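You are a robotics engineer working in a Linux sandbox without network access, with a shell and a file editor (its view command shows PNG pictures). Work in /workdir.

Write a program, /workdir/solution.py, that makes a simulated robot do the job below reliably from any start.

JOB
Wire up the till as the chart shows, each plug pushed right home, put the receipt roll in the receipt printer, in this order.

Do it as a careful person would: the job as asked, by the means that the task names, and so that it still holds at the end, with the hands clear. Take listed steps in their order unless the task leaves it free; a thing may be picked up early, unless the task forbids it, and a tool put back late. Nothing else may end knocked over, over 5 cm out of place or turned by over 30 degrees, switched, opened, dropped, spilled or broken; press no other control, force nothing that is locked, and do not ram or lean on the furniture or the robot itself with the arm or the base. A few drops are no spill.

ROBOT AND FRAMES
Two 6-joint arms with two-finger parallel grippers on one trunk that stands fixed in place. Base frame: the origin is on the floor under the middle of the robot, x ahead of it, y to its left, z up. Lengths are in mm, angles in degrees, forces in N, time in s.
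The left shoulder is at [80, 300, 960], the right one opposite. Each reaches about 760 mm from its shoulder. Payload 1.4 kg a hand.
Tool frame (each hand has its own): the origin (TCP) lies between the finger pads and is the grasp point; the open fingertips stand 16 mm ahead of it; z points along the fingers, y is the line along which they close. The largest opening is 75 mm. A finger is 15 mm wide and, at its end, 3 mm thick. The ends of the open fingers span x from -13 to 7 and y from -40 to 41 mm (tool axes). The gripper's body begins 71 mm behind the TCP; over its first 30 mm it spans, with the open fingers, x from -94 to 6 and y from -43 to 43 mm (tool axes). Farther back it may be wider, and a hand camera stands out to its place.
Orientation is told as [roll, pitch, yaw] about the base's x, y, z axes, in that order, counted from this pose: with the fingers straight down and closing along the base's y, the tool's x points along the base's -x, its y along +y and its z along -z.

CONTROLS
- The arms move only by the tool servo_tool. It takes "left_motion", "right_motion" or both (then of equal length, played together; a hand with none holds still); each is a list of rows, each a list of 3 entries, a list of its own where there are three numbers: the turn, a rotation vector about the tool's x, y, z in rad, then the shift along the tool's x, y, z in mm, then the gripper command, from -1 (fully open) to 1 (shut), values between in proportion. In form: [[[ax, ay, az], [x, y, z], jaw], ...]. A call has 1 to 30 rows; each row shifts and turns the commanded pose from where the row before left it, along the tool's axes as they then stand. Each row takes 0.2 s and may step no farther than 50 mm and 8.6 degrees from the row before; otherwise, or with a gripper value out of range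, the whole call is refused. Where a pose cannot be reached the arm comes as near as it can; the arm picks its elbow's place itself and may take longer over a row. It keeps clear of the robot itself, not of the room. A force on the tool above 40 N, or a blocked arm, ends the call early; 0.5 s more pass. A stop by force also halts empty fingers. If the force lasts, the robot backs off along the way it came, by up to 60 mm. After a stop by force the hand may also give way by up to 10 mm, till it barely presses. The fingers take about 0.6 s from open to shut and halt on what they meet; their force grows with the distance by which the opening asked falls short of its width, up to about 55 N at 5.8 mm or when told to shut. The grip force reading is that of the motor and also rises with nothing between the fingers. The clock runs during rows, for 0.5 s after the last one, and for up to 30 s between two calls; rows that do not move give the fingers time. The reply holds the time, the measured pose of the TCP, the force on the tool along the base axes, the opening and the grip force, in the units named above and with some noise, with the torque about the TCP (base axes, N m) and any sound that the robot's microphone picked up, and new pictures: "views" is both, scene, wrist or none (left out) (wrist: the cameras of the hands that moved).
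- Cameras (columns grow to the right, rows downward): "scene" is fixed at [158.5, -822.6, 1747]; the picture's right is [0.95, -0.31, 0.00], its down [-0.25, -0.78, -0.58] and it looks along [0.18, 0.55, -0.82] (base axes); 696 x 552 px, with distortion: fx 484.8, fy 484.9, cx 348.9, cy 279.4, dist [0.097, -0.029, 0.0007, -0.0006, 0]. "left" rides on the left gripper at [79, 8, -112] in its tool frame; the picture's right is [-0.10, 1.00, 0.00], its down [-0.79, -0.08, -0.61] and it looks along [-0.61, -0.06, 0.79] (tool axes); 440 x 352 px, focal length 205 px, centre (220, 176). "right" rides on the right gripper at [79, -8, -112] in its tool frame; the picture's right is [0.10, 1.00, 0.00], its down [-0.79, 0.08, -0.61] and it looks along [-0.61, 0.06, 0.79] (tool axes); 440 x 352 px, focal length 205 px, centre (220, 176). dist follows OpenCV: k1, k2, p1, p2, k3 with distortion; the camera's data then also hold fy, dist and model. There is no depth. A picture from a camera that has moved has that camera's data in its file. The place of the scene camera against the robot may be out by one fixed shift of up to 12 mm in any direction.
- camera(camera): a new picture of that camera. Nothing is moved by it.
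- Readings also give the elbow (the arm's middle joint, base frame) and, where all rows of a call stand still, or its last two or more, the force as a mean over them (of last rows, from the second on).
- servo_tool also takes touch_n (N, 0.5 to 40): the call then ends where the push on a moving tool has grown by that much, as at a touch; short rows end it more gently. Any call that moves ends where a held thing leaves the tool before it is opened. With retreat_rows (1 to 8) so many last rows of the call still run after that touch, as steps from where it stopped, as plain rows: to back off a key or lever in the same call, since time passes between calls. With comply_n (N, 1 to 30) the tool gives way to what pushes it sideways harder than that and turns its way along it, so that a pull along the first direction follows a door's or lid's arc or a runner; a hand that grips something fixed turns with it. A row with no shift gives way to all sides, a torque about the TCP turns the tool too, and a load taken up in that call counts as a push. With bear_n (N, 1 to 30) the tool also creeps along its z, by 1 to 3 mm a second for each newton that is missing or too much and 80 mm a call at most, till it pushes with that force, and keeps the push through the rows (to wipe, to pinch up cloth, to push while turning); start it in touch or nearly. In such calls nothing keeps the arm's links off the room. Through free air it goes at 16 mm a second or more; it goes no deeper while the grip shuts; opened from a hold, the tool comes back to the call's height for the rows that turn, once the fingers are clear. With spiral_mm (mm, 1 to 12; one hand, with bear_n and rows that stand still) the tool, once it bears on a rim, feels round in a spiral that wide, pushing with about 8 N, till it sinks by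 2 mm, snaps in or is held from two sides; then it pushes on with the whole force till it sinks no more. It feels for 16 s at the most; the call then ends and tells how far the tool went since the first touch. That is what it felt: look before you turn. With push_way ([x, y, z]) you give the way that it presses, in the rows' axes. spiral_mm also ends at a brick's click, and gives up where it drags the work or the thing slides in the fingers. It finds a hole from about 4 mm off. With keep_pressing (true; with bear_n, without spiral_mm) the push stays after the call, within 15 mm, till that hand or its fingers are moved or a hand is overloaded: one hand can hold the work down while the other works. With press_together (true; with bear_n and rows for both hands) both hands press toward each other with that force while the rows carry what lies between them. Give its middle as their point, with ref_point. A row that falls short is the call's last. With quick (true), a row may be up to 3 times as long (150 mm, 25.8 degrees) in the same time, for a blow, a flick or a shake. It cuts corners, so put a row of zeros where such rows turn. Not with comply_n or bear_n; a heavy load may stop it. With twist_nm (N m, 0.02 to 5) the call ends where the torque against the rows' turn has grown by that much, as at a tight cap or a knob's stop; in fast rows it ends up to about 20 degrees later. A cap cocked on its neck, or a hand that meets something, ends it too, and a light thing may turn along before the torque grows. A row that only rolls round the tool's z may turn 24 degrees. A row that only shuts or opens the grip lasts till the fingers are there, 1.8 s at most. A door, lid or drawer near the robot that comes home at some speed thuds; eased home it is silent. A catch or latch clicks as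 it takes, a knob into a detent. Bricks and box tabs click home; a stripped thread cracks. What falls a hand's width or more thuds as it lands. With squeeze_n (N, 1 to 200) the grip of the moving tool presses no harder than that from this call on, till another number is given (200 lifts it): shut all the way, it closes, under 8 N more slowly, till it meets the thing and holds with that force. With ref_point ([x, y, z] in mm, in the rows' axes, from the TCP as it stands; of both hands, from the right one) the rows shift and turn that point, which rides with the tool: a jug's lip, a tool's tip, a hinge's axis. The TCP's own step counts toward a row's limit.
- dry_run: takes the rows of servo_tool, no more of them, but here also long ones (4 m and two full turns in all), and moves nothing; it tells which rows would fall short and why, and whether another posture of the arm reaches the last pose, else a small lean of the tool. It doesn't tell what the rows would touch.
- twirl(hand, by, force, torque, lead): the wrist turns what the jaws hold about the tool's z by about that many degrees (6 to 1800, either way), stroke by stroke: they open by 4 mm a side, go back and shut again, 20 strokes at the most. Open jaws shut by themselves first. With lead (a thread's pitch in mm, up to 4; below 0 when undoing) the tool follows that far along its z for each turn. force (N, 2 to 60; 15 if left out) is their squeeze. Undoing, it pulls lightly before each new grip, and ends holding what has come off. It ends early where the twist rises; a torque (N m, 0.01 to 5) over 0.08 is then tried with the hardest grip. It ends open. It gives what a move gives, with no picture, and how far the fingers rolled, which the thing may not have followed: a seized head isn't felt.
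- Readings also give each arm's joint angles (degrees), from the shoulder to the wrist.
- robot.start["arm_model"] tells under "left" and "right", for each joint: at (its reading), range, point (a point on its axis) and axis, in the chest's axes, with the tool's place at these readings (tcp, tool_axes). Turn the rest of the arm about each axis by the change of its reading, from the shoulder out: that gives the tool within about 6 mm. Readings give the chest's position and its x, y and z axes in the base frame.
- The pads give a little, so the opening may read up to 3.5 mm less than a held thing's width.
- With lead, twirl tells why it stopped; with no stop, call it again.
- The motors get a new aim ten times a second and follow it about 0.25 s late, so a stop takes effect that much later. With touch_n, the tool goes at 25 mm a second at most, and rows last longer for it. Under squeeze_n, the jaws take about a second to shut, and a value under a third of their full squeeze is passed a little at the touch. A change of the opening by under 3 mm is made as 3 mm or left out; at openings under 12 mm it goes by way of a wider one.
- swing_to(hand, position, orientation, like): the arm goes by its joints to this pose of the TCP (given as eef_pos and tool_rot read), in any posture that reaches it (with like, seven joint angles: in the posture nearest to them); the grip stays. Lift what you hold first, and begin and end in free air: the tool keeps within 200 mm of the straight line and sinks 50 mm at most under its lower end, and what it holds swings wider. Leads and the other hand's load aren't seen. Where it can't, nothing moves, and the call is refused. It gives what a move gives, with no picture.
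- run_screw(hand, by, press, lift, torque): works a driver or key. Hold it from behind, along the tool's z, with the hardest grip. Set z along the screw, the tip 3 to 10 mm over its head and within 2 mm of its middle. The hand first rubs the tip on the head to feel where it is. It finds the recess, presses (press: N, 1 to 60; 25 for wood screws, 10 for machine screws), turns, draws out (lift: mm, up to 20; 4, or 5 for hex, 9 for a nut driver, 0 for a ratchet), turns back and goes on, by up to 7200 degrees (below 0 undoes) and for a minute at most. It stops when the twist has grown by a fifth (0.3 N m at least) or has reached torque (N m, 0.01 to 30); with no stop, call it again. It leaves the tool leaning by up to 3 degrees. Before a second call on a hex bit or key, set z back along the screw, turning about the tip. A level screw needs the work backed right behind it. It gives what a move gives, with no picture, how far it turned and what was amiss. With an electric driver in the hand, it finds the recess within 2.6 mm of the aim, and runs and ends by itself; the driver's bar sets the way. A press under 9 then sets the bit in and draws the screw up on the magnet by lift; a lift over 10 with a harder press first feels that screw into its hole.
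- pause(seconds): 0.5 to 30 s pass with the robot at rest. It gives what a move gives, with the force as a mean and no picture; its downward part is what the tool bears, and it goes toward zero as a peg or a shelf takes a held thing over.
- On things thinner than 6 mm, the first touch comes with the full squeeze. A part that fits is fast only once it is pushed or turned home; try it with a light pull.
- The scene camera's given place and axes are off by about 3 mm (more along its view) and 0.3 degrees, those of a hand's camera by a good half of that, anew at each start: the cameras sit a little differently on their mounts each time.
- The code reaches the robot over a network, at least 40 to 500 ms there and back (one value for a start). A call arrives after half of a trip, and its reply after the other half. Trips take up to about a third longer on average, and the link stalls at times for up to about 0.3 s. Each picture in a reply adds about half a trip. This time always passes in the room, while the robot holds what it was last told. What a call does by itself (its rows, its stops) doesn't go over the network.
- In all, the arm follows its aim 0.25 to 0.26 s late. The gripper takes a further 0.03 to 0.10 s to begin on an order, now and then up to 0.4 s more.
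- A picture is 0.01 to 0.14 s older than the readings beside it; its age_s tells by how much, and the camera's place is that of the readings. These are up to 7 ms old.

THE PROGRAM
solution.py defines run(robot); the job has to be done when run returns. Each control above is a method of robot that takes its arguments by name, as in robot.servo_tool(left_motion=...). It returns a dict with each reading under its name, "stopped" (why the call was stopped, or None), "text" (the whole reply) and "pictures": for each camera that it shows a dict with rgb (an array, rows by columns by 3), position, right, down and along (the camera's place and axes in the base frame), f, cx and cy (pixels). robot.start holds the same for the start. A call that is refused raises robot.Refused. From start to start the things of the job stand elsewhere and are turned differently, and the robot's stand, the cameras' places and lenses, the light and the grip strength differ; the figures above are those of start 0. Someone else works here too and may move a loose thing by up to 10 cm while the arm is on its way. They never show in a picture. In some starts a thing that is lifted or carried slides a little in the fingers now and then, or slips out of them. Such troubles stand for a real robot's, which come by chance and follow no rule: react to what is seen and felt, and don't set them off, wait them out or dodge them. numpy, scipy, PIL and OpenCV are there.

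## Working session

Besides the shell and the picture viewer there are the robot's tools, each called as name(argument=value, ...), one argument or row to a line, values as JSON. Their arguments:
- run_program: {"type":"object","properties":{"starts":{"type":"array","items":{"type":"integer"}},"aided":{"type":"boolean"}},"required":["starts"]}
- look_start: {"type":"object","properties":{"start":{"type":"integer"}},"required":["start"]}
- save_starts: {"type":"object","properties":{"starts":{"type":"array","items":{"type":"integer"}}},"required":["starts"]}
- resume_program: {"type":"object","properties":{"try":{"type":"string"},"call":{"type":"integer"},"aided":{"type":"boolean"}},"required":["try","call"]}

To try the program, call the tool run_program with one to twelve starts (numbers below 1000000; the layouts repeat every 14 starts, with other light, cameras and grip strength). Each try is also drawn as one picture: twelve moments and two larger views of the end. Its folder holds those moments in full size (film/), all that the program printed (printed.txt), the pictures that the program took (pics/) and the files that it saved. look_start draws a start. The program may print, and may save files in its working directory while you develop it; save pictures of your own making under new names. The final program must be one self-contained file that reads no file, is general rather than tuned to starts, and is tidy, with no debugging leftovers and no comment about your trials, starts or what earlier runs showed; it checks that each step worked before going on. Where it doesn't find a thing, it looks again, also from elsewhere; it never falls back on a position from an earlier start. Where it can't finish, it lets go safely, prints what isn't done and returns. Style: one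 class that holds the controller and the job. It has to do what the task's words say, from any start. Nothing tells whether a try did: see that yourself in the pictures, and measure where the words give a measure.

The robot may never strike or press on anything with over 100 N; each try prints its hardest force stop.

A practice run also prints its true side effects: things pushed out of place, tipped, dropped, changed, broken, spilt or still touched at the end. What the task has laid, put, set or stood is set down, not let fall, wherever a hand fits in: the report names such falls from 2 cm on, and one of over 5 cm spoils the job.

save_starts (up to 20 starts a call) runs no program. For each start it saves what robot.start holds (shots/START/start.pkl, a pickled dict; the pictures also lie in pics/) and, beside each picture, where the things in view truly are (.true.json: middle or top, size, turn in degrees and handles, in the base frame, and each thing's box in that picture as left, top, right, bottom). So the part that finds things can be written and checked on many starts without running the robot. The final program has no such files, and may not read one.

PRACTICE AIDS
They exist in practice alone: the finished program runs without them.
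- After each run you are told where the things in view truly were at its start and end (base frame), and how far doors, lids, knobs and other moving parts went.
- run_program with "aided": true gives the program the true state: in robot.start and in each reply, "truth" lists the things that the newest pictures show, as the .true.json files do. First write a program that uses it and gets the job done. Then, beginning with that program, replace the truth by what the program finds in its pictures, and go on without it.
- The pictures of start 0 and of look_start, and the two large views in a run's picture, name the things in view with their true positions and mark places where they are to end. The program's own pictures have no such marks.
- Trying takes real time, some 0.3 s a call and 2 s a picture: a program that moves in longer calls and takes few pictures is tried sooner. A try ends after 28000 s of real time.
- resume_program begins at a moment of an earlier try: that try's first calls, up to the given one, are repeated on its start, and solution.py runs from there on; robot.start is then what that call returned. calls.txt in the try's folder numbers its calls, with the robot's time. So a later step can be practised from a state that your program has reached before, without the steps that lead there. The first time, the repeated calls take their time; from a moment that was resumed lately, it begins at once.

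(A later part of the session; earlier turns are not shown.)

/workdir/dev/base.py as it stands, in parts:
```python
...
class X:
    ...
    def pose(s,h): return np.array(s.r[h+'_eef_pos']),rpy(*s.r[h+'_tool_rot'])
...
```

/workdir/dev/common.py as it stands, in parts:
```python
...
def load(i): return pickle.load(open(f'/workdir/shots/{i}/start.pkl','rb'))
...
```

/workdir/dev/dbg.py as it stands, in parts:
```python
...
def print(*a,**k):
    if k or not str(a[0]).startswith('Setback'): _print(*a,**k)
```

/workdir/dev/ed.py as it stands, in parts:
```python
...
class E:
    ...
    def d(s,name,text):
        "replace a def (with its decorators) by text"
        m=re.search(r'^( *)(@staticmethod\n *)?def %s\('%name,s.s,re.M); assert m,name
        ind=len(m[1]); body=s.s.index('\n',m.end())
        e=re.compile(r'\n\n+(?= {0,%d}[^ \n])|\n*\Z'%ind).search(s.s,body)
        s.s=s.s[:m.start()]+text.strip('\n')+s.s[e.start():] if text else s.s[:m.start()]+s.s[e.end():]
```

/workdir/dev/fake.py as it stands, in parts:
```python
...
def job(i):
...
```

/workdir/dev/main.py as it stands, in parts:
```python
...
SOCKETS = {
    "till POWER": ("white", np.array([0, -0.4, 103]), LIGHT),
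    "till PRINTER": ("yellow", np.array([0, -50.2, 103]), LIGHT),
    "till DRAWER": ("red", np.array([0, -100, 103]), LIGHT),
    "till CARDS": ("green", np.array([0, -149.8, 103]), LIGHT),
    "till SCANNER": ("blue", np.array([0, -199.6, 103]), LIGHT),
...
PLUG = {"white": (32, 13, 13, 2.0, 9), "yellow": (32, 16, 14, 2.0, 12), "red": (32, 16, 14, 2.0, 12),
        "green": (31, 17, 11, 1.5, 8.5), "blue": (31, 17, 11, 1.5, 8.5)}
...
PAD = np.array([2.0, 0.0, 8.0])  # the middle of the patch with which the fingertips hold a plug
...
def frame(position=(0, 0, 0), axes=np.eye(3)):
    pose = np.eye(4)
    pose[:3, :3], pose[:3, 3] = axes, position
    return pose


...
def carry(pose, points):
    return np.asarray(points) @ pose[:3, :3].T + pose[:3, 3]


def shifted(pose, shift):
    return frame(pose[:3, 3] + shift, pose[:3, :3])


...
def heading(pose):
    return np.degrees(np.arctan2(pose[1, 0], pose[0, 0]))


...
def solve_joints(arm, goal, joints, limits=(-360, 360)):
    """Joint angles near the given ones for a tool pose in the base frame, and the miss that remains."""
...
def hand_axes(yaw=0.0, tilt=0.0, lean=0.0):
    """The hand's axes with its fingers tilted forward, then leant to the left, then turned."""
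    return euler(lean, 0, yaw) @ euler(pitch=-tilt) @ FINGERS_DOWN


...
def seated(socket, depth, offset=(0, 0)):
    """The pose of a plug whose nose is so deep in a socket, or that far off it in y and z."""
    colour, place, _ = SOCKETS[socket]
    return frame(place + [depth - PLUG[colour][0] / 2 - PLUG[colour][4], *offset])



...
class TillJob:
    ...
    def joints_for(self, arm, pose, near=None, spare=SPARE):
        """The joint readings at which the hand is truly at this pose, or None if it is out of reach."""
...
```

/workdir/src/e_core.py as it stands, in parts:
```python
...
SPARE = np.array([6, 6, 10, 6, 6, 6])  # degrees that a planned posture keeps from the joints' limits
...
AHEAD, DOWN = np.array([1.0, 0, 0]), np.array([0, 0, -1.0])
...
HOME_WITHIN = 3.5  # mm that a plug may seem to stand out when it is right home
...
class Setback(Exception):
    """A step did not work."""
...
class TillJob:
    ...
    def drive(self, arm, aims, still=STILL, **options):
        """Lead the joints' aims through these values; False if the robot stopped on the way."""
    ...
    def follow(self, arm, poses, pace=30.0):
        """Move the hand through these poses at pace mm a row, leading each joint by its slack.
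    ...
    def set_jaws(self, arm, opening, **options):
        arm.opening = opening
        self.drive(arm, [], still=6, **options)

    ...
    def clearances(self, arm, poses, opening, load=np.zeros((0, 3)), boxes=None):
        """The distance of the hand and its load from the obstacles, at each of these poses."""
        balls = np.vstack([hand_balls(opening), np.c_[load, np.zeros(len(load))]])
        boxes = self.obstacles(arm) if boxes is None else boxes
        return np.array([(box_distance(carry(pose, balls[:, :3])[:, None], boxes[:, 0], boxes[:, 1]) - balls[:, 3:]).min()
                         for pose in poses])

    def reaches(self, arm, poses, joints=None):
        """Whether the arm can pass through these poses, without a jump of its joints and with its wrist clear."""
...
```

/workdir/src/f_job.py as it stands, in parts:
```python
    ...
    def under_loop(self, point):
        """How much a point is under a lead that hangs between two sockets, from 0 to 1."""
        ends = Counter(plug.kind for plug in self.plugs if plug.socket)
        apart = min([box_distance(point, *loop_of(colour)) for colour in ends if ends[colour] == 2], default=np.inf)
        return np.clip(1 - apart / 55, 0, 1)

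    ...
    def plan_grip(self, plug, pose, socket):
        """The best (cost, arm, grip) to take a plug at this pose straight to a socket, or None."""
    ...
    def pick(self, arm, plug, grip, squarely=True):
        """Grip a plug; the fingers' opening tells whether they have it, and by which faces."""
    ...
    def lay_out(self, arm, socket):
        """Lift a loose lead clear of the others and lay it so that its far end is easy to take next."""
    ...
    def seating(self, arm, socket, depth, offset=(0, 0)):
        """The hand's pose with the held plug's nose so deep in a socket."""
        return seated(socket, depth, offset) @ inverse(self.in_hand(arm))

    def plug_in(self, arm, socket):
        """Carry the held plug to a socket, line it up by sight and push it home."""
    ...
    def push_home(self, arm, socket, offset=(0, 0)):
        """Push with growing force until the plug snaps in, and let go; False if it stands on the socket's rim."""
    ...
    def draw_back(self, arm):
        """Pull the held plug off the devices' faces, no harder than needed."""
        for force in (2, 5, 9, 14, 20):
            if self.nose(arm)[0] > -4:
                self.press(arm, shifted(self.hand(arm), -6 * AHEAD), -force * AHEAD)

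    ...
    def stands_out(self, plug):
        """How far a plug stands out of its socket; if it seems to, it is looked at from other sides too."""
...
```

```bash
cd /workdir; export OMP_NUM_THREADS=1; cat > dev/calls.py <<'EOF'
import sys,pickle,numpy as np
np.set_printoptions(precision=1,suppress=True,linewidth=200)
run,a,b=sys.argv[1],int(sys.argv[2]),int(sys.argv[3])
L=pickle.load(open(f'/workdir/runs/{run}/log.pkl','rb')); n=0
for name,k,r in L:
    if name in('view','drive','start'): continue
    n+=1
    if a<=n<=b:
        s='left' if 'left_motion' in k else 'right'
        print(n,s[0],len(k.get(s+'_motion',[])),np.array(r[s+'_eef_pos']),np.array(r[s+'_tool_rot']),'F',np.array(r[s+'_force']),'w',r[s+'_width'],'q',np.array(r[s+'_joint angles'])[[0,1,3,4,5,6]],'STOP' if r['stopped'] else '')
EOF
python dev/calls.py 016_start0 137 151; python dev/calls.py 016_start2 235 239;python dev/calls.py 016_start2 249 252; python dev/calls.py 016_start2 59 62; python - <<'EOF'
import pickle
s=pickle.load(open('/workdir/shots/0/start.pkl','rb')); print(s['arm_model']['left']['range'])
EOF
```

```text
137 l 13 [520.1 -92.2 850.1] [ -0.4 -38.9   1.6] F [-9.7  7.1 -1.2] w 12.0 q [ 45.2  68.7  31.5  50.7 117.   39.6] 
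138 l 13 [520.1 -91.9 849.9] [ -0.4 -39.1   1.7] F [-4.3  1.1  1.7] w 12.0 q [ 45.3  68.2  32.6  49.9 117.2  39.6] 
139 l 10 [522.3 -92.1 849.8] [  0.2 -38.8   1. ] F [-3.6  0.7  2.5] w 12.0 q [ 45.1  70.6  27.6  52.8 117.   39.1] 
140 l 12 [525.3 -92.7 850.1] [  0.3 -38.7   0.8] F [-8.5  5.1 -0.3] w 12.0 q [ 44.9  74.   20.9  56.2 116.9  38.8] 
141 l 8 [520.2 -95.1 850.4] [ -0.3 -39.1   1. ] F [-8.5 11.2 -3.3] w 12.0 q [ 45.4  69.2  30.5  50.8 117.   39.1] 
142 l 8 [ 500.3 -100.5  843.9] [  0.7 -37.   -1.3] F [ 2.7 -4.2 -0.5] w 12.0 q [ 46.9  67.   35.4  50.3 116.   39.4] 
143 l 24 [409.7 -94.8 796.5] [  12.4  -39.8 -118.8] F [3.7 0.  4.1] w 12.0 q [ 41.9  48.8  82.7  23.4  55.9 -64.6] 
144 l 14 [417.9 -98.8 782.1] [  14.9  -40.6 -120. ] F [ 1.4 -0.6  0.5] w 12.0 q [ 41.5  50.9  83.4  18.4  55.6 -64.3] STOP
145 l 8 [405.5 -89.7 794.5] [  10.3  -40.7 -118. ] F [ 9.4 -3.2  4.5] w 12.0 q [ 41.3  48.8  83.   24.8  54.3 -65.2] 
146 l 12 [414.6 -95.4 785.5] [  13.9  -41.2 -119.9] F [1.3 1.2 0.8] w 12.0 q [ 41.2  50.2  83.7  19.8  54.6 -64.9] STOP
147 l 8 [404.7 -89.3 793.7] [  10.   -41.1 -117.8] F [10.  -1.4  2.3] w 12.0 q [ 41.2  48.9  83.1  24.8  53.9 -65.2] 
148 l 12 [414.  -95.2 785.2] [  13.4  -41.6 -119.7] F [ 1.7  0.2 -0.3] w 12.0 q [ 41.1  50.4  83.4  20.2  54.1 -65. ] STOP
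149 l 8 [404.1 -88.5 794.6] [   9.9  -41.1 -118.1] F [ 8.2 -0.6  3.4] w 12.0 q [ 41.2  48.8  83.   25.2  53.7 -65.6] 
150 l 12 [365.6 -65.  756.4] [  -3.3  -38.4 -110.1] F [5.2 3.  5.4] w 12.0 q [ 41.9  51.6  85.3  30.3  53.3 -65. ] 
151 l 6 [365.7 -64.3 755.3] [  -3.3  -38.2 -110. ] F [3.9 2.  6.6] w 25.6 q [ 41.9  51.7  85.4  30.2  53.6 -65. ] 
235 r 1 [ 330.  -438.9  774.5] [ -0.1 -42.5 -56.3] F [0.6 0.8 3.8] w 39.1 q [-17.7  14.7 153.9 -24.1 115.   30.5] 
236 r 11 [ 326.7 -440.1  756.7] [ -0.3 -42.6 -55.9] F [-4.3  4.7 16.1] w 38.8 q [-18.2  20.1 155.1 -31.  114.8  29.8] 
237 r 11 [ 327.9 -441.5  756.6] [ -0.3 -42.5 -56. ] F [-4.7  6.  16.9] w 38.8 q [-18.5  20.2 154.7 -30.7 114.5  29.6] 
238 r 6 [ 331.1 -441.8  757.8] [  0.3 -43.2 -56.3] F [ 0.2  0.9 -0.1] w 33.2 q [-18.3  20.4 154.7 -31.7 114.7  29.6] STOP
239 r 6 [ 331.  -441.8  757.8] [  0.3 -43.2 -56.3] F [ 0.5  0.6 -1.5] w 47.2 q [-18.3  20.4 154.7 -31.7 114.6  29.6] 
249 r 11 [ 326.8 -440.7  756.7] [ -0.5 -42.4 -57.1] F [-4.3  5.2 15.4] w 38.6 q [-18.   20.1 154.4 -29.6 115.6  31.1] 
250 r 11 [ 328.7 -442.3  756.4] [ -0.2 -42.7 -57.4] F [-3.3  5.6 16. ] w 38.9 q [-18.2  20.5 154.3 -30.2 115.5  31. ] 
251 r 6 [ 331.3 -443.1  757.5] [  0.3 -43.5 -57.8] F [-1.   0.6  0.1] w 27.0 q [-18.   20.7 154.3 -31.3 115.9  31. ] STOP
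252 r 6 [ 331.8 -443.   757.7] [  0.5 -43.5 -57.9] F [ 1.4  0.8 -1. ] w 41.0 q [-18.1  20.7 154.3 -31.4 115.8  31. ] 
59 r 8 [ 352.7 -123.2  773.1] [  0.8 -22.3  82.6] F [ 4.9  2.  -3.2] w 14.8 q [ 27.9  26.5 122.9  18.   71.5 -52.8] 
60 r 5 [ 352.9 -121.8  766.6] [  0.4 -22.5  83.1] F [-1.7 -3.4 16.3] w 14.8 q [ 28.   27.5 123.4  16.   71.5 -53. ] 
61 r 6 [ 354.9 -120.9  758.4] [  0.1 -22.7  83.2] F [-0.5  0.3  2.7] w 28.8 q [ 28.   29.1 123.6  14.   71.5 -53.1] STOP
62 r 10 [ 349.7 -132.2  825.7] [  0.7 -22.2  82.9] F [ 0.3  1.1 -3.5] w 28.8 q [ 26.7  17.7 120.6  29.6  71.3 -54.3] 
[[-148.0, 173.0], [-88.0, 118.0], [0.0, 0.0], [2.0, 175.0], [-88.0, 88.0], [2.0, 178.0], [-118.0, 118.0]]
```

```bash
cd /workdir; cat src/d_plugs.py
```

```text
# ---------------------------------------------------------------- plugs and the roll in pictures

# How each paint differs from the table in log(red / green) and log(blue / green).
HUE = {"white": (0.145, -0.16), "yellow": (0.43, -2.0), "red": (1.7, -0.22),
       "green": (-0.95, -0.95), "blue": (-0.55, 0.55)}
# Weights of red, green and blue that make a plug stand out from the table, the fingers and the devices.
TINT = {"yellow": (0.3, 0.7, -1), "red": (1, -0.9, -0.1), "green": (-0.6, 1, -0.5), "blue": (-1, -0.6, 1)}
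TABLE_GRID = lattice(np.r_[-270:70:1.5], np.r_[-700:500:1.5], [7])[:, :, 0]

# A thing's pose, the share of its outline that the picture bears out, and the pose's covariance.
Fit = namedtuple("Fit", "pose share covariance")


def parts_of(kind):
    """The corners of a thing's body and, for a plug, those of its nose."""
    if kind == "roll":
        return [shape_of(kind)[0]]
    length, width, height, _, nose = PLUG[kind]
    corners = lattice(*[[-0.5, 0.5]] * 3).reshape(-1, 3)
    return [corners * [length, width, height], corners * [nose, *HOLE[kind]] + [(length + nose) / 2, 0, 0]]


def grid_cells(points):
    """The points as pixels of a map over TABLE_GRID."""
    return (points[..., 1::-1] - TABLE_GRID[0, 0, 1::-1]) / 1.5


def in_sight(view, points):
    shown = (sample(view.free, project(view, points)) > 0.99) & (carry(inverse(view.pose), points)[..., 2] > 60)
    boxes = [(np.subtract(low, 3), np.add(high, 3)) for low, high, _ in DEVICES.values()]
    shown[shown] = ~hidden(points[shown], view.pose[:3, 3], boxes)
    return shown


def hues(view):
    log = np.log(blurred(view.image, 0.7) + 4)
    return log[..., ::2] - log[..., 1:2]


def table_hue(view):
    """The table's hue in this view, or None if it shows too little of it from above."""
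    points = TABLE_GRID[40:160:5, 70:-40:5]
    way = view.pose[:3, 3] - points
    seen = sample(hues(view), project(view, points))[in_sight(view, points) & (way[..., 2] > np.hypot(*way.T[:2]).T)]
    return np.median(seen, 0) if len(seen) > 500 else None


def paint_in(view, colour):
    """How much each pixel looks like this paint, from 0 to 1."""
    hue, way = hues(view) - view.table, np.array(HUE[colour])
    if colour == "white":
        level = cv2.medianBlur(view.image[..., 0].astype(np.uint8), 101) + 4.0
        paint = (np.clip(2.2 - 12 * np.linalg.norm(hue - way, axis=2), 0, 1)
                 * np.clip(3 * blurred(view.image[..., 0], 0.7) / level - 2.6, 0, 1))
    else:
        along, across = hue @ way / (way @ way), hue @ [way[1], -way[0]] / (way @ way)
        paint = np.clip(4 * along - 1, 0, 1) * np.clip(4 - 7 * abs(across) / np.maximum(along, 0.1), 0, 1)
    return (paint * view.free).astype(np.float32)


def plug_blobs(paint, colour):
    """Rough poses of the plugs in a map of one paint over TABLE_GRID."""
    _, width, height, _, _ = PLUG[colour]
    thick = blurred(paint, 2.7)
    peaks = (thick == cv2.dilate(thick, np.ones((15, 15)))) & (thick > 0.55)
    parts = [(lattice(np.r_[-12:13:4], [-4, 0, 4], [0]), 1.0), (lattice([-19, -22, -25], [0], [0]), 0.4),
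             (lattice(np.r_[-24:25:8], [-width / 2 - 7, width / 2 + 7], [0]), -1.0),
             (lattice([-23, 23], [-6, 6], [0]), -0.4), (lattice([23, 29, 33], [0], [0]), -0.3)]
    points = np.vstack([part.reshape(-1, 3) for part, _ in parts])
    weights = np.concatenate([np.full(part[..., 0].size, weight / part[..., 0].size) for part, weight in parts])
    yaws = np.r_[0:360:10]
    turned = np.array([points @ euler(yaw=yaw).T for yaw in yaws])
    found = []
    for peak in TABLE_GRID[peaks][np.argsort(-thick[peaks])[:10]]:
        centres = (peak + lattice(np.r_[-8:9:2], np.r_[-8:9:2], [0])).reshape(-1, 3)
        cells = grid_cells(centres[:, None, None] + turned).reshape(-1, len(points), 2)
        scores = (sample(paint, cells) @ weights).reshape(len(centres), -1)
        i, j = np.unravel_index(scores.argmax(), scores.shape)
        if scores[i, j] > 0.6 and all(np.linalg.norm(centres[i] - pose[:3, 3]) > 12 for pose in found):
            found.append(frame((*centres[i, :2], height / 2), euler(yaw=yaws[j])))
    return found


def shape_of(thing):
    """The corners of a plug's or the roll's core, the radius that rounds them, and the balls of a plug's sleeve."""
    if thing == "roll":
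        rim = np.array([euler(pitch=angle)[0] * (ROLL_RADIUS - 0.5) for angle in range(0, 360, 15)])
        return np.vstack([rim + [0, side * (ROLL_WIDTH / 2 - 0.5), 0] for side in (1, -1)]), 0.5, np.zeros((0, 4))
    length, width, height, radius, _ = PLUG[thing]
    corners = lattice(*[[-1, 1]] * 3).reshape(-1, 3) * (np.array([length, width, height]) / 2 - radius)
    return corners, radius, np.linspace((-length / 2, 0, 0, 4), (-length / 2 - SLEEVE, 0, 0, 3), 9)


def outline_of(view, pose, thing):
    """Points of a thing's core, the picture's directions from them to its outline, and how far out that lies."""
    corners, radius, sleeve = shape_of(thing)
    pixels = project(view, carry(pose, corners)).astype(np.float32)
    hull = cv2.convexHull(pixels, returnPoints=False).ravel()
    scale = view.focal[0] / max(carry(inverse(view.pose), pose[:3, 3])[2], 30)
    balls, outline = project(view, carry(pose, sleeve[:, :3])), []

    def square_to(way):
        return np.array([way[1], -way[0]]) / max(np.linalg.norm(way), 1e-6)

    for a, b in zip(hull, np.roll(hull, -1)):
        out = square_to(pixels[b] - pixels[a])
        out *= np.sign(out @ (pixels[a] - pixels.mean(0)))
        count = int(np.linalg.norm(pixels[b] - pixels[a]) / 1.5)
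        for share in (np.arange(count) + 0.5) / max(count, 1):
            edge = pixels[a] + share * (pixels[b] - pixels[a]) + out * radius * scale
            if (np.linalg.norm(edge - balls, axis=1) > sleeve[:, 3] * scale + 1.5).all():
                outline.append([*(corners[a] + share * (corners[b] - corners[a])), *out, radius])
    for (*point, girth), pixel in zip(sleeve[1:-1], balls[1:-1]):
        for out in np.outer((1, -1), square_to(balls[-1] - balls[0])):
            if cv2.pointPolygonTest(pixels[hull], tuple(pixel + out * girth * scale), True) < -2 - radius * scale:
                outline.append([*point, *out, girth])
    points, outs, radii = np.split(np.reshape(outline, (-1, 6)), [3, 5], axis=1)
    return points, outs, radii[:, 0]


def signal_of(view, thing):
    """A grey picture in which this thing is bright, and what lies around it is near or under zero."""
    if thing == "roll":
        palest = view.image.min(2)
        return blurred(palest - 0.7 * np.median(palest[:GRIPPER_ROW]), 0.8)
    red, blue = np.exp(view.table)
    return blurred(view.image @ TINT.get(thing, (0.3, 0.7, -(0.3 * red + 0.7) / blue)), 0.6)


def fit_outline(view, guess, thing, covariance, reaches=(5, 3, 2, 1.5)):
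    """Lay a thing's outline on the picture, from a guess with this covariance in the thing's own axes."""
    signal = signal_of(view, thing)
    step, trust = np.zeros(6), np.linalg.inv(covariance)

    def posed(change):
        return guess @ nudged(np.eye(4), change)

    def outline(change):
        placed = carry(posed(change), points)
        depth = np.maximum(carry(inverse(view.pose), placed)[:, 2], 30)
        return project(view, placed) + outs * (radii * view.focal[0] / depth)[:, None]

    for reach in reaches:
        points, outs, radii = outline_of(view, posed(step), thing)
        if len(points) < 12:
            return Fit(guess, 0.0, covariance)
        lines = outline(step)[:, None] + np.arange(-reach - 2.5, reach + 2.51, 0.5)[:, None] * outs[:, None]
        profile, each = sample(signal, lines), np.arange(len(points))
        fall = profile[:, 2:-6] - profile[:, 6:-2]
        edginess = fall * np.clip(1 - np.maximum(profile[:, 8:], 0) / np.maximum(profile[:, :-8], 1), 0, 1)
        at = edginess[:, 1:-1].argmax(1) + 1
        for _ in range(2):
            at = np.clip(at + np.argmax([fall[each, at + k] for k in (-1, 0, 1)], 0) - 1, 1, fall.shape[1] - 2)
        a, b, c = (fall[each, at + k] for k in (-1, 0, 1))
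        exact = np.clip(0.5 * (a - c) / np.minimum(a - 2 * b + c, -1e-6), -1, 1)
        edges = lines[each, at + 4] + outs * 0.5 * exact[:, None]
        found = ((sample(view.free, lines).min(1) > 0.5)
                 & (edginess[each, at] > max(3, 0.25 * np.percentile(edginess.max(1), 70))))
        for _ in range(4):
            miss = ((edges - outline(step)) * outs).sum(1)
            slope = np.transpose([((edges - outline(step + e / 100)) * outs).sum(1) - miss for e in np.eye(6)]) * 100
            weighted = slope.T * found / (1 + (miss / (0.3 * reach)) ** 2) / 0.8 ** 2
            covariance = np.linalg.inv(weighted @ slope + trust)
            step = step - covariance @ (weighted @ miss + trust @ step)
    return Fit(posed(step), np.mean(found & (abs(miss) < 0.67 * reaches[-1])), covariance)


def best_fit(fits):
    return max(fits, key=lambda fit: fit.share)


def fit_lying(view, guess, colour, turns, shifts=((0, 0),)):
    """Fit a plug that lies on the table near a guess, starting from these further rolls and these shifts of it.

    Its lead may hold it tipped or with its tail up; if it is nearly level, it is taken to lie flat."""
    fits = []
    for turning, shift in product(turns, shifts):
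        start = lying(colour, *guess[:2, 3] + euler(yaw=heading(guess))[:2, :2] @ shift, heading(guess), roll_of(guess) + turning)
        if guess[2, 3] > 25:
            start[2, 3] = guess[2, 3]
        level = np.kron(np.eye(2), euler(roll_of(guess) + turning))
        fit = fit_outline(view, start, colour, level.T @ spread(5, 5, 2.5, 12, 6, 8) @ level, (7, 4, 2.5, 1.5))
        fits.append((fit.share - 0.13 * bool(turning), fit))
    pose, share, covariance = max(fits, key=lambda item: item[0])[1]
    roll, pitch, yaw = Rotation.from_matrix(pose[:3, :3]).as_euler("xyz", degrees=True)
    symmetry = 90 if PLUG[colour][1] == PLUG[colour][2] else 180
    roll = (roll + symmetry / 2) % symmetry - symmetry / 2
    return Fit(frame(pose[:3, 3], euler(roll * (abs(roll) > 10), pitch * (abs(pitch) > 5), yaw)), share, covariance)


def spot_roll(view):
    """The fit of the roll on the table or on its cradle, or None."""
    points = TABLE_GRID[::2, ::2] + [0, 0, 20]
    paint = blurred(sample(paint_in(view, "white"), project(view, points)) * in_sight(view, points), 4)
    if paint.max() < 0.6:
        return None
    place = points.reshape(-1, 3)[paint.argmax()]
    fit = best_fit(fit_outline(view, frame(place, euler(yaw=yaw)), "roll", spread(12, 12, 2.5, 0.5, 0.5, 15), (12, 7, 4, 2.5))
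                   for yaw in range(-90, 90, 30))
    return fit if fit.share > 0.45 else None


def read_table(view, covered):
    """What a view shows of the table, leaving out the bodies whose corners are given.

    Gives where it is in sight, the map of each paint, and the plugs as (colour, fit)."""
    mask = np.ones_like(view.free)
    for corners in covered:
        if carry(inverse(view.pose), corners)[:, 2].min() > 30:
            cover(mask, project(view, corners), 4)
    pixels = project(view, TABLE_GRID)
    shown = in_sight(view, TABLE_GRID) & (sample(mask, pixels) > 0.99)
    paints = {colour: sample(paint_in(view, colour), pixels) * shown for colour in PAINT}
    plugs = [(colour, fit_lying(view, guess, colour, (0, 90))) for colour in PAINT for guess in plug_blobs(paints[colour], colour)]
    return shown, paints, [(colour, fit) for colour, fit in plugs if fit.share > 0.5]
```

```bash
cd /workdir/dev; cat ed.py; cat > /tmp/p1.py <<'EOF'
import sys; sys.path.insert(0,'/workdir/dev')
from ed import E
with E('src/e_core.py') as e:
    e.r('''SPARE = np.array([6, 6, 10, 6, 6, 6])  # degrees that a planned posture keeps from the joints' limits''',
        '''SPARE = np.array([[6, 6, 22, 6, 6, 6], [6, 6, 10, 6, 6, 6]])  # degrees that a planned posture keeps from the joints' limits''')
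    e.r("max(limits[0, 2], 22)","max(limits[0, 2], 10)")
    e.r("arm.limits + np.outer([1, -1], spare)","arm.limits + np.multiply([[1], [-1]], spare)")
    e.d('set_jaws','''    def set_jaws(self, arm, opening, **options):
        """Open or shut the fingers; a stop by force halts them, and then they are told again."""
        arm.opening = opening
        for _ in range(3):
            if self.drive(arm, [], still=6, **options):
                return
''')
with E('src/f_job.py') as e:
    e.r("((arm.limits[0] < pushing) & (pushing < arm.limits[1])).all()","((arm.limits[0] + SPARE[0] - 6 < pushing) & (pushing < arm.limits[1])).all()")
    e.r("frame((50, 0, 0)) @ inverse","frame((72, 0, 0)) @ inverse")
    e.r("(-135, -160, -110, -185)","(-135, -155, -110, -175)")
    e.r('''                self.follow(arm, way[:3], 25)
''','''                self.follow(arm, way[:3], 25)
                self.drive(arm, [], still=12)  # the lead stops swinging
''')
    e.r('''        if self.clearances(arm, way, width + 4).min() > 2 and self.reaches(arm, way):''',
        '''        if (self.under_loop(carry(hand, (-10, 0, -90))) < 0.8 and self.clearances(arm, way, width + 4).min() > 2
                and self.reaches(arm, way)):''')
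    e.d('check_plugs','''    def take_seated(self, plug):
        """Grip a plug that sits in a socket; gives the arm that has it."""
        socket, plug.socket = plug.socket, None
        try:
            plan = self.plan_grip(plug, plug.pose, socket)
            if not plan:
                raise Setback(f"the plug in the {socket} socket cannot be gripped")
            self.pick(plan[1], plug, plan[2])
        except Setback:
            plug.socket, plug.pose = socket, seated(socket, PLUG[plug.kind][4])
            raise
        return plan[1]

    def check_plugs(self):
        """Look at every plug that should be home; push in one that stands out, and forget one that is gone."""
        for plug in sorted((plug for plug in self.plugs if plug.socket), key=lambda plug: -plug.pose[1, 3]):
            out, socket = self.stands_out(plug), plug.socket
            if out == np.inf:
                self.plugs = [other for other in self.plugs if other is not plug]
            elif out > HOME_WITHIN:
                plug.pose = shifted(plug.pose, -out * AHEAD)
                arm = self.take_seated(plug)
                if not self.push_home(arm, socket):
                    self.draw_back(arm)
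                    self.plug_in(arm, socket)
        self.in_doubt = False

    def lay_anew(self, plug):
        """Pull out a lead whose free end cannot be had, lay it out afresh and plug it in again."""
        socket, arm = plug.socket, self.take_seated(plug)
        self.draw_back(arm)
        self.follow(arm, [self.seating(arm, socket, -25)], 10)
        self.lay_out(arm, socket)
        self.plug_in(arm, socket)
''')
    e.r('''        colour, place, _ = SOCKETS[socket]
        if not self.search''','''        colour, place, _ = SOCKETS[socket]
        seated_ends = [plug for plug in self.plugs if plug.kind == colour and plug.socket]
        if seated_ends and self.setbacks[socket] > 4 * (1 + self.setbacks[colour]):
            self.setbacks[colour] += 1
            return self.lay_anew(seated_ends[0])
        if not self.search''')
    e.r("for force in (2, 5, 9, 14, 20):","for force in (2, 5, 9, 14, 20, 26):")
with E('src/e_core.py') as e:
    e.r("PATIENCE = 10","PATIENCE = 15")
EOF
python /tmp/p1.py; cd ..; ./build.sh none.py; cat dev/fake.py
```

```text
"tiny editing helpers"
import re
class E:
    def __init__(s,p): s.p='/workdir/'+p; s.s=open(s.p).read()
    def __enter__(s): return s
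    def __exit__(s,t,*a):
        if t is None: open(s.p,'w').write(s.s)
    def r(s,a,b,n=1):
        assert s.s.count(a)==n,(s.s.count(a),a); s.s=s.s.replace(a,b)
    def d(s,name,text):
        "replace a def (with its decorators) by text"
        m=re.search(r'^( *)(@staticmethod\n *)?def %s\('%name,s.s,re.M); assert m,name
        ind=len(m[1]); body=s.s.index('\n',m.end())
        e=re.compile(r'\n\n+(?= {0,%d}[^ \n])|\n*\Z'%ind).search(s.s,body)
        s.s=s.s[:m.start()]+text.strip('\n')+s.s[e.start():] if text else s.s[:m.start()]+s.s[e.end():]
"planning check without the simulator: true plug poses, nominal arms"
from t3 import *; import sys
def job(i):
    s=load(i); j=TillJob(SimpleNamespace(start=s)); j.rough=j.till=true_station(i)
    j.plugs=[SimpleNamespace(kind=c,pose=p,socket=None,share=1,fresh=True) for c,p in tplugs(i)]
    j.roll=SimpleNamespace(kind='roll',pose=frame((-45.8,325.3,29)))
    def follow(arm,poses,pace=30):
        for p in poses: arm.joints=j.joints_for(arm,p,arm.joints,1)
    j.follow=follow; j.review=lambda p:False
    for a in j.arms: a.ready=True; a.opening=a.width=3; j.park(a)
    return j
def g4(g): return ('(t%g l%g k%g r%g s%g u%g)'%tuple(g)).replace('t43 ','').replace('l0 ','').replace('l-0 ','').replace('k0 ','').replace('r22 ','').replace('s-3 ','').replace('u0','').replace('()','')
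def p3(T): return '%.0f,%.0f'%(*T[:2,3],)
if __name__=='__main__':
  for i in map(int,sys.argv[1:]):
    j=job(i); t=time.time(); out=[]
    def pick(arm,plug,grip,**k):
        j.turn_to(arm); h=grip_pose(plug.kind,plug.pose,grip); j.travel(arm,j.hover(h),130); j.follow(arm,[h]); arm.width=15; j.note_grip(arm,plug); out.append(arm.name[0]+g4(grip))
    def plug_in(arm,so):
        p=arm.held; j.travel(arm,j.seating(arm,so,-40,(0,5)),max(SOCKETS[so][1][2]+25,95),j.slack_pull(arm)); p.socket=so; p.pose=seated(so,9); arm.held=None
        e=j.loose_ends(p.kind); out.append(('>'+p3(e[0].pose) if e else '|') if so.startswith('till') or e else 'NOLAY')
    def lay_down(arm,places,roll): arm.held.pose=places[0]; arm.held=None; out.append('SHIFT'); j.follow(arm,[shifted(j.hand(arm),[0,0,50])])
    j.pick,j.plug_in,j.lay_down=pick,plug_in,lay_down
    for so in ORDER:
        try:
            for _ in range(3):
                if so in j.open_sockets() and j.loose_ends(SOCKETS[so][0]): j.work_on(so)
        except Setback as e:
            out.append('FAIL %s %s'%(so,e))
            for a in j.arms: a.held=None
    print(i,round(time.time()-t),*out)
```

```bash
cd /workdir/dev; export OMP_NUM_THREADS=1; cat > /tmp/r9.py <<'EOF'
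import sys; sys.path.insert(0,'/workdir/dev')
from fake import *
for i in (9,23):
  j=job(i); print(i,j.till[:3,3],heading(j.till))
j=job(9)
for so in ('scanner','card reader','till SCANNER'):
  print(so)
  for arm in j.arms:
    for lean in (0,-10,-15,-20,-25,-33,-45):
        row=[]
        for tilt in (20,35,43,48.5,55,62,75):
            pl=seated(so,8.5); ax=hand_axes(0,tilt,lean); h=frame(carry(pl,(-7,0,0))-ax@PAD,ax)
            q=j.joints_for(arm,h,None,np.array([[1,1,-8,1,1,1],[1]*6]))
            if q is None:
                off=np.zeros(6); g=j.till@h; w=carry(g,[-43,0,-240])-arm.points[0]
                qq,miss=solve_joints(arm,g,np.array([-arm.side*np.degrees(np.arctan2(w[1],w[0])),25,90,30,90,0]),arm.limits-np.array([[0,0,8,0,0,0],[0]*6]))
                row.append('  -%3.0f'%miss)
            else: row.append('%3.0f/%2.0f'%(q[2],j.clearances(arm,[h],16)[0]))
        print(' ',arm.name[0],'%4d'%lean,*row)
EOF
python /tmp/r9.py
```

```text
9 [421.2  421.58 740.  ] 45.00000000000001
23 [421.2  421.58 740.  ] 45.00000000000001
scanner
  l    0   -106   - 78   - 63   - 52   - 48   - 38   - 19
  l  -10   - 70   - 44   - 30   - 29   - 20   - 16  14/-23
  l  -15   - 53   - 27   - 20   - 14   -  3  23/ 9  35/-23
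  l  -20   - 36   - 15  14/ 8  31/15  37/15  41/ 9  43/-21
  l  -25   - 20  32/-4  42/ 8  46/15  49/15  51/10  50/-20
  l  -33  34/-22  54/-7  59/ 8  61/15  62/15  62/11  57/-17
  l  -45  61/-6  72/ 5  74/13  75/15  74/15  72/12  65/-11
  r    0   -175   -119   - 89   - 70   - 51   - 31   - 45
  r  -10   -168   -111   - 82   - 64   - 45   - 26   -  2
  r  -15   -165   -107   - 78   - 60   - 42   - 23  14/-23
  r  -20   -161   -104   - 75   - 58   - 39   - 21  21/-21
  r  -25   -158   -100   - 72   - 55   - 37   - 19  24/-20
  r  -33   -153   - 96   - 68   - 51   - 34   - 16  27/-17
  r  -45   -147   - 89   - 63   - 47   - 31   - 14  28/-11
card reader
  l    0   - 17  43/11  55/13  61/15  68/15  73/ 9  82/-24
  l  -10  46/ 3  66/ 5  73/10  77/15  81/15  85/ 9  89/-23
  l  -15  58/-2  74/-2  80/ 6  84/13  87/15  89/ 9  92/-23
  l  -20  67/-10  82/-9  87/ 5  89/ 5  92/15  94/ 9  95/-21
  l  -25  75/-17  88/-11  92/-3  94/ 3  96/15  97/10  97/-20
  l  -33  85/-25  96/-11 100/-7 101/ 3 103/15 103/11 100/-17
  l  -45  97/-23 106/-12 108/-7 109/ 3 110/15 109/12 104/-11
  r    0   -160   -102   - 72   - 53   - 33   - 12  40/-24
  r  -10   -158   - 99   - 69   - 51   - 31   - 11  41/-23
  r  -15   -157   - 98   - 69   - 50   - 31   - 13  41/-23
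  r  -20   -157   - 97   - 68   - 49   - 30   - 15  41/-21
  r  -25   -156   - 97   - 67   - 49   - 30   - 11  41/-20
  r  -33   -155   - 96   - 66   - 48   - 30   - 10  40/-17
  r  -45   -154   - 95   - 66   - 49   - 30   - 14  38/-11
till SCANNER
  l    0  67/-0  85/11  93/13  97/15 103/15 108/14 117/14
  l  -10  82/-0  97/11 103/13 107/15 112/15 116/14 121/14
  l  -15  88/-0 102/11 108/13 112/15 116/15 119/14 124/14
  l  -20  94/-0 107/11 113/13 116/15 120/15 122/14 126/14
  l  -25  99/-0 112/11 117/13 120/15 123/15 126/14 128/14
  l  -33 107/-3 119/11 124/13 126/15 129/15 130/14 131/14
  l  -45 117/-6 128/ 2 132/ 7 134/13 135/15 136/14 134/14
  r    0   -169   -109   - 78   - 58   - 36   - 15  44/14
  r  -10   -172   -112   - 81   - 60   - 39   - 17  43/14
  r  -15   -173   -114   - 82   - 62   - 40   - 18  42/14
  r  -20   -175   -115   - 83   - 63   - 41   - 19  41/14
  r  -25   -176   -116   - 84   - 64   - 42   - 20  40/14
  r  -33   -178   -118   - 86   - 65   - 43   - 22  38/14
  r  -45   -181   -119   - 87   - 67   - 45   - 24  35/14
```

run_program(
  starts=[101,104,105,106,108,109,110,111],
)

```text
start 101: the program ran to its end; ended at 1250 s after 442 calls; force stops 0; side effects: none; picture: runs/017_start101/film.png
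truly, at the start (base frame, mm): white lead middle [395.0, 59.0, 743.0]; white plug middle [404.0, -112.0, 746.0], turned 177.0 degrees; white plug middle [395.0, 229.0, 747.0], turned -9.0 degrees; yellow lead middle [382.0, 196.0, 743.0]; yellow plug middle [390.0, 20.0, 748.0], turned -179.0 degrees; yellow plug middle [357.0, 371.0, 747.0], turned 10.0 degrees; red lead middle [443.0, -370.0, 743.0]; red plug middle [447.0, -195.0, 747.0], turned -1.0 degrees; red plug middle [439.0, -546.0, 747.0], turned 179.0 degrees; green lead middle [310.0, -366.0, 743.0]; green plug middle [325.0, -194.0, 745.0], turned -5.0 degrees; green plug middle [294.0, -539.0, 745.0], turned 175.0 degrees; blue lead middle [350.0, -282.0, 743.0]; blue plug middle [320.0, -110.0, 745.0], turned 5.0 degrees; blue plug middle [350.0, -455.0, 745.0], turned -175.0 degrees; receipt roll middle [450.0, 325.0, 769.0], turned 0.0 degrees
truly, at the end (base frame, mm): white lead middle [411.0, 117.0, 808.0]; white plug middle [479.0, 235.0, 770.0], turned -90.0 degrees; white plug middle [479.0, 0.0, 843.0], turned -91.0 degrees; yellow lead middle [403.0, 50.0, 819.0]; yellow plug middle [480.0, -50.0, 843.0], turned -90.0 degrees; yellow plug middle [481.0, 130.0, 780.0], turned -90.0 degrees; red lead middle [390.0, -145.0, 789.0]; red plug middle [481.0, -100.0, 843.0], turned -90.0 degrees; red plug middle [480.0, -160.0, 780.0], turned -90.0 degrees; green lead middle [397.0, -219.0, 786.0]; green plug middle [478.0, -150.0, 843.0], turned -90.0 degrees; green plug middle [478.0, -305.0, 780.0], turned -90.0 degrees; blue lead middle [407.0, -302.0, 793.0]; blue plug middle [479.0, -200.0, 843.0], turned -90.0 degrees; blue plug middle [478.0, -415.0, 780.0], turned -90.0 degrees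; receipt roll middle [552.0, 128.0, 804.0], turned 0.0 degrees
The till is wired up and the roll is in the printer.

start 104: the program ran to its end; ended at 1306 s after 429 calls; force stops 0; side effects: none; picture: runs/017_start104/film.png
truly, at the start (base frame, mm): white lead middle [414.0, 64.0, 743.0]; white plug middle [434.0, -109.0, 746.0], turned -173.0 degrees; white plug middle [394.0, 236.0, 746.0], turned 7.0 degrees; yellow lead middle [457.0, -13.0, 743.0]; yellow plug middle [456.0, -188.0, 747.0], turned 180.0 degrees; yellow plug middle [459.0, 163.0, 747.0], turned -1.0 degrees; red lead middle [425.0, -375.0, 743.0]; red plug middle [406.0, -202.0, 747.0], turned 5.0 degrees; red plug middle [444.0, -548.0, 747.0], turned -175.0 degrees; green lead middle [350.0, -300.0, 743.0]; green plug middle [353.0, -127.0, 745.0], turned -1.0 degrees; green plug middle [347.0, -474.0, 745.0], turned 179.0 degrees; blue lead middle [416.0, -447.0, 744.0]; blue plug middle [447.0, -276.0, 746.0], turned -12.0 degrees; blue plug middle [403.0, -620.0, 745.0], turned 180.0 degrees; receipt roll middle [450.0, 275.0, 769.0], turned 0.0 degrees
truly, at the end (base frame, mm): white lead middle [413.0, 68.0, 796.0]; white plug middle [479.0, -50.0, 843.0], turned -90.0 degrees; white plug middle [479.0, 185.0, 770.0], turned -90.0 degrees; yellow lead middle [397.0, -4.0, 796.0]; yellow plug middle [480.0, -100.0, 843.0], turned -90.0 degrees; yellow plug middle [481.0, 80.0, 780.0], turned -90.0 degrees; red lead middle [388.0, -178.0, 791.0]; red plug middle [481.0, -210.0, 780.0], turned -90.0 degrees; red plug middle [481.0, -150.0, 843.0], turned -90.0 degrees; green lead middle [396.0, -269.0, 788.0]; green plug middle [479.0, -200.0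, 843.0], turned -90.0 degrees; green plug middle [478.0, -355.0, 780.0], turned -90.0 degrees; blue lead middle [414.0, -348.0, 787.0]; blue plug middle [478.0, -250.0, 843.0], turned -90.0 degrees; blue plug middle [478.0, -465.0, 780.0], turned -90.0 degrees; receipt roll middle [551.0, 81.0, 804.0], turned 0.0 degrees
The till is wired up and the roll is in the printer.

start 105: the program ran to its end; ended at 1172 s after 386 calls; force stops 0; side effects: none; picture: runs/017_start105/film.png
truly, at the start (base frame, mm): white lead middle [333.0, 107.0, 743.0]; white plug middle [322.0, -65.0, 746.0], turned -180.0 degrees; white plug middle [382.0, 268.0, 746.0], turned -26.0 degrees; yellow lead middle [372.0, 9.0, 743.0]; yellow plug middle [368.0, -165.0, 747.0], turned -180.0 degrees; yellow plug middle [397.0, 180.0, 747.0], turned -15.0 degrees; red lead middle [444.0, -424.0, 743.0]; red plug middle [428.0, -249.0, 747.0], turned 6.0 degrees; red plug middle [462.0, -598.0, 747.0], turned -174.0 degrees; green lead middle [303.0, -464.0, 743.0]; green plug middle [288.0, -291.0, 745.0], turned 5.0 degrees; green plug middle [318.0, -637.0, 745.0], turned -175.0 degrees; blue lead middle [330.0, -391.0, 743.0]; blue plug middle [301.0, -220.0, 745.0], turned 10.0 degrees; blue plug middle [358.0, -562.0, 745.0], turned -170.0 degrees; receipt roll middle [450.0, 225.0, 769.0], turned 0.0 degrees
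truly, at the end (base frame, mm): white lead middle [412.0, 18.0, 795.0]; white plug middle [479.0, -100.0, 843.0], turned -90.0 degrees; white plug middle [479.0, 135.0, 770.0], turned -89.0 degrees; yellow lead middle [397.0, -54.0, 797.0]; yellow plug middle [481.0, 30.0, 780.0], turned -90.0 degrees; yellow plug middle [481.0, -150.0, 843.0], turned -90.0 degrees; red lead middle [389.0, -225.0, 791.0]; red plug middle [481.0, -260.0, 780.0], turned -90.0 degrees; red plug middle [481.0, -200.0, 843.0], turned -90.0 degrees; green lead middle [397.0, -318.0, 786.0]; green plug middle [478.0, -250.0, 843.0], turned -90.0 degrees; green plug middle [478.0, -405.0, 780.0], turned -90.0 degrees; blue lead middle [414.0, -398.0, 788.0]; blue plug middle [479.0, -300.0, 843.0], turned -90.0 degrees; blue plug middle [478.0, -515.0, 780.0], turned -90.0 degrees; receipt roll middle [551.0, 31.0, 804.0], turned 0.0 degrees
The till is wired up and the roll is in the printer.

start 106: the program ran to its end; ended at 1451 s after 550 calls; force stops 0; side effects: none; picture: runs/017_start106/film.png
truly, at the start (base frame, mm): white lead middle [306.0, 188.0, 743.0]; white plug middle [312.0, 15.0, 746.0], turned -178.0 degrees; white plug middle [301.0, 362.0, 746.0], turned 2.0 degrees; yellow lead middle [376.0, 136.0, 743.0]; yellow plug middle [365.0, -39.0, 747.0], turned 176.0 degrees; yellow plug middle [388.0, 311.0, 747.0], turned -4.0 degrees; red lead middle [458.0, -291.0, 743.0]; red plug middle [450.0, -116.0, 747.0], turned 3.0 degrees; red plug middle [467.0, -466.0, 747.0], turned -177.0 degrees; green lead middle [309.0, -271.0, 743.0]; green plug middle [299.0, -97.0, 745.0], turned 3.0 degrees; green plug middle [319.0, -444.0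, 745.0], turned -177.0 degrees; blue lead middle [372.0, -287.0, 743.0]; blue plug middle [360.0, -114.0, 745.0], turned 4.0 degrees; blue plug middle [383.0, -460.0, 745.0], turned -176.0 degrees; receipt roll middle [450.0, 325.0, 769.0], turned 0.0 degrees
truly, at the end (base frame, mm): white lead middle [412.0, 118.0, 797.0]; white plug middle [479.0, 0.0, 843.0], turned -90.0 degrees; white plug middle [479.0, 235.0, 770.0], turned -89.0 degrees; yellow lead middle [400.0, 28.0, 800.0]; yellow plug middle [481.0, -50.0, 843.0], turned -90.0 degrees; yellow plug middle [481.0, 130.0, 780.0], turned -90.0 degrees; red lead middle [388.0, -122.0, 791.0]; red plug middle [481.0, -100.0, 843.0], turned -90.0 degrees; red plug middle [481.0, -160.0, 780.0], turned -90.0 degrees; green lead middle [397.0, -220.0, 787.0]; green plug middle [479.0, -150.0, 843.0], turned -90.0 degrees; green plug middle [478.0, -305.0, 780.0], turned -90.0 degrees; blue lead middle [413.0, -299.0, 789.0]; blue plug middle [478.0, -200.0, 843.0], turned -90.0 degrees; blue plug middle [478.0, -415.0, 780.0], turned -90.0 degrees; receipt roll middle [553.0, 131.0, 804.0], turned 0.0 degrees
The till is wired up and the roll is in the printer.

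start 108: the program ran to its end; ended at 1152 s after 424 calls; force stops 0; side effects: none; picture: runs/017_start108/film.png
truly, at the start (base frame, mm): white lead middle [354.0, 120.0, 743.0]; white plug middle [343.0, -53.0, 746.0], turned 177.0 degrees; white plug middle [364.0, 293.0, 746.0], turned -3.0 degrees; yellow lead middle [448.0, 162.0, 743.0]; yellow plug middle [486.0, -9.0, 747.0], turned -168.0 degrees; yellow plug middle [411.0, 333.0, 747.0], turned 12.0 degrees; red lead middle [515.0, -411.0, 743.0]; red plug middle [487.0, -238.0, 747.0], turned 9.0 degrees; red plug middle [544.0, -584.0, 747.0], turned -171.0 degrees; green lead middle [355.0, -384.0, 743.0]; green plug middle [369.0, -211.0, 745.0], turned -5.0 degrees; green plug middle [340.0, -557.0, 745.0], turned 175.0 degrees; blue lead middle [448.0, -309.0, 743.0]; blue plug middle [486.0, -140.0, 745.0], turned -12.0 degrees; blue plug middle [411.0, -478.0, 745.0], turned 168.0 degrees; receipt roll middle [500.0, 275.0, 769.0], turned 0.0 degrees
truly, at the end (base frame, mm): white lead middle [462.0, 68.0, 797.0]; white plug middle [529.0, -50.0, 843.0], turned -90.0 degrees; white plug middle [529.0, 185.0, 770.0], turned -89.0 degrees; yellow lead middle [447.0, -4.0, 795.0]; yellow plug middle [530.0, -100.0, 843.0], turned -90.0 degrees; yellow plug middle [531.0, 80.0, 780.0], turned -90.0 degrees; red lead middle [438.0, -173.0, 791.0]; red plug middle [531.0, -210.0, 780.0], turned -90.0 degrees; red plug middle [530.0, -150.0, 843.0], turned -90.0 degrees; green lead middle [446.0, -269.0, 788.0]; green plug middle [528.0, -200.0, 843.0], turned -90.0 degrees; green plug middle [528.0, -355.0, 780.0], turned -90.0 degrees; blue lead middle [463.0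, -348.0, 788.0]; blue plug middle [528.0, -250.0, 843.0], turned -90.0 degrees; blue plug middle [529.0, -465.0, 780.0], turned -90.0 degrees; receipt roll middle [601.0, 81.0, 804.0], turned 0.0 degrees
The till is wired up and the roll is in the printer.

start 109: the program ran to its end; ended at 948 s after 355 calls; force stops 0; side effects: none; picture: runs/017_start109/film.png
truly, at the start (base frame, mm): white lead middle [312.0, 176.0, 743.0]; white plug middle [298.0, 2.0, 746.0], turned 175.0 degrees; white plug middle [326.0, 349.0, 746.0], turned -5.0 degrees; yellow lead middle [388.0, 175.0, 743.0]; yellow plug middle [407.0, 0.0, 747.0], turned -174.0 degrees; yellow plug middle [369.0, 349.0, 747.0], turned 6.0 degrees; red lead middle [438.0, -216.0, 743.0]; red plug middle [454.0, -41.0, 747.0], turned -5.0 degrees; red plug middle [422.0, -391.0, 747.0], turned 175.0 degrees; green lead middle [300.0, -246.0, 743.0]; green plug middle [307.0, -73.0, 745.0], turned -2.0 degrees; green plug middle [293.0, -420.0, 745.0], turned 178.0 degrees; blue lead middle [485.0, -363.0, 743.0]; blue plug middle [451.0, -194.0, 745.0], turned 11.0 degrees; blue plug middle [516.0, -535.0, 745.0], turned -169.0 degrees; receipt roll middle [450.0, 375.0, 769.0], turned 0.0 degrees
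truly, at the end (base frame, mm): white lead middle [413.0, 168.0, 796.0]; white plug middle [479.0, 50.0, 843.0], turned -90.0 degrees; white plug middle [479.0, 285.0, 770.0], turned -90.0 degrees; yellow lead middle [399.0, 94.0, 790.0]; yellow plug middle [481.0, 180.0, 780.0], turned -90.0 degrees; red lead middle [387.0, -75.0, 791.0]; red plug middle [481.0, -50.0, 843.0], turned -90.0 degrees; red plug middle [481.0, -110.0, 780.0], turned -90.0 degrees; green lead middle [397.0, -168.0, 787.0]; green plug middle [479.0, -100.0, 843.0], turned -90.0 degrees; green plug middle [478.0, -255.0, 780.0], turned -90.0 degrees; blue lead middle [408.0, -254.0, 801.0]; blue plug middle [479.0, -150.0, 843.0], turned -90.0 degrees; blue plug middle [478.0, -365.0, 780.0], turned -90.0 degrees; receipt roll middle [553.0, 181.0, 804.0], turned -1.0 degrees; receipt printer top [550.0, 180.0, 780.0], turned -90.0 degrees
The till is wired up and the roll is in the printer.

start 110: the program ran to its end; ended at 248 s after 109 calls; force stops 0; side effects: none; picture: runs/017_start110/film.png
truly, at the start (base frame, mm): white lead middle [329.0, 200.0, 743.0]; white plug middle [340.0, 26.0, 746.0], turned -176.0 degrees; white plug middle [318.0, 373.0, 746.0], turned 4.0 degrees; yellow lead middle [440.0, 90.0, 743.0]; yellow plug middle [465.0, -84.0, 747.0], turned -172.0 degrees; yellow plug middle [416.0, 264.0, 747.0], turned 8.0 degrees; red lead middle [378.0, -210.0, 744.0]; red plug middle [402.0, -35.0, 747.0], turned -6.0 degrees; red plug middle [356.0, -385.0, 747.0], turned 176.0 degrees; green lead middle [432.0, -371.0, 744.0]; green plug middle [467.0, -200.0, 745.0], turned -2.0 degrees; green plug middle [375.0, -535.0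, 745.0], turned 164.0 degrees; blue lead middle [406.0, -269.0, 743.0]; blue plug middle [365.0, -108.0, 745.0], turned 2.0 degrees; blue plug middle [448.0, -428.0, 745.0], turned -178.0 degrees; receipt roll middle [450.0, 375.0, 769.0], turned 0.0 degrees
truly, at the end (base frame, mm): white lead middle [330.0, 200.0, 743.0]; white plug middle [318.0, 373.0, 746.0], turned 4.0 degrees; yellow lead middle [350.0, 121.0, 751.0]; yellow plug middle [481.0, 180.0, 780.0], turned -90.0 degrees; red lead middle [382.0, -211.0, 744.0]; red plug middle [424.0, -41.0, 747.0], turned -15.0 degrees; red plug middle [356.0, -385.0, 747.0], turned 176.0 degrees; green lead middle [432.0, -371.0, 744.0]; green plug middle [467.0, -200.0, 745.0], turned -2.0 degrees; green plug middle [375.0, -535.0, 745.0], turned 164.0 degrees; blue lead middle [406.0, -269.0, 743.0]; blue plug middle [365.0, -108.0, 745.0], turned 2.0 degrees; blue plug middle [448.0, -428.0, 745.0], turned -178.0 degrees; receipt roll middle [450.0, 375.0, 769.0], turned 0.0 degrees; receipt printer top [550.0, 180.0, 780.0], turned -90.0 degrees
Not done: no plug is home in the till PRINTER socket; no plug is home in the power supply socket; no plug is home in the till POWER socket; no plug is home in the cash drawer socket; no plug is home in the till DRAWER socket; no plug is home in the card reader socket; no plug is home in the till CARDS socket; no plug is home in the scanner socket; no plug is home in the till SCANNER socket; the roll is not in the printer.

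start 111: the program ran to its end; ended at 1203 s after 399 calls; force stops 1, the hardest at 42 N; side effects: none; picture: runs/017_start111/film.png
truly, at the start (base frame, mm): white lead middle [317.0, 158.0, 743.0]; white plug middle [302.0, -15.0, 746.0], turned 175.0 degrees; white plug middle [332.0, 331.0, 746.0], turned -5.0 degrees; yellow lead middle [469.0, -22.0, 743.0]; yellow plug middle [468.0, -197.0, 747.0], turned 180.0 degrees; yellow plug middle [470.0, 154.0, 747.0], turned 0.0 degrees; red lead middle [463.0, -409.0, 743.0]; red plug middle [432.0, -237.0, 747.0], turned 10.0 degrees; red plug middle [494.0, -582.0, 747.0], turned -170.0 degrees; green lead middle [329.0, -297.0, 743.0]; green plug middle [313.0, -124.0, 745.0], turned 5.0 degrees; green plug middle [344.0, -469.0, 745.0], turned -175.0 degrees; blue lead middle [368.0, -380.0, 743.0]; blue plug middle [368.0, -207.0, 745.0], turned 0.0 degrees; blue plug middle [368.0, -553.0, 745.0], turned 180.0 degrees; receipt roll middle [450.0, 275.0, 769.0], turned 0.0 degrees
truly, at the end (base frame, mm): white lead middle [413.0, 68.0, 796.0]; white plug middle [479.0, -50.0, 843.0], turned -90.0 degrees; white plug middle [479.0, 185.0, 770.0], turned -90.0 degrees; yellow lead middle [399.0, -21.0, 801.0]; yellow plug middle [480.0, 80.0, 780.0], turned -90.0 degrees; yellow plug middle [480.0, -100.0, 843.0], turned -90.0 degrees; red lead middle [388.0, -173.0, 792.0]; red plug middle [481.0, -210.0, 780.0], turned -90.0 degrees; red plug middle [481.0, -150.0, 843.0], turned -90.0 degrees; green lead middle [396.0, -270.0, 789.0]; green plug middle [479.0, -200.0, 843.0], turned -90.0 degrees; green plug middle [479.0, -355.0, 780.0], turned -90.0 degrees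; blue lead middle [414.0, -348.0, 788.0]; blue plug middle [479.0, -250.0, 843.0], turned -90.0 degrees; blue plug middle [479.0, -465.0, 780.0], turned -90.0 degrees; receipt roll middle [552.0, 82.0, 804.0], turned 0.0 degrees
The till is wired up and the roll is in the printer.
```

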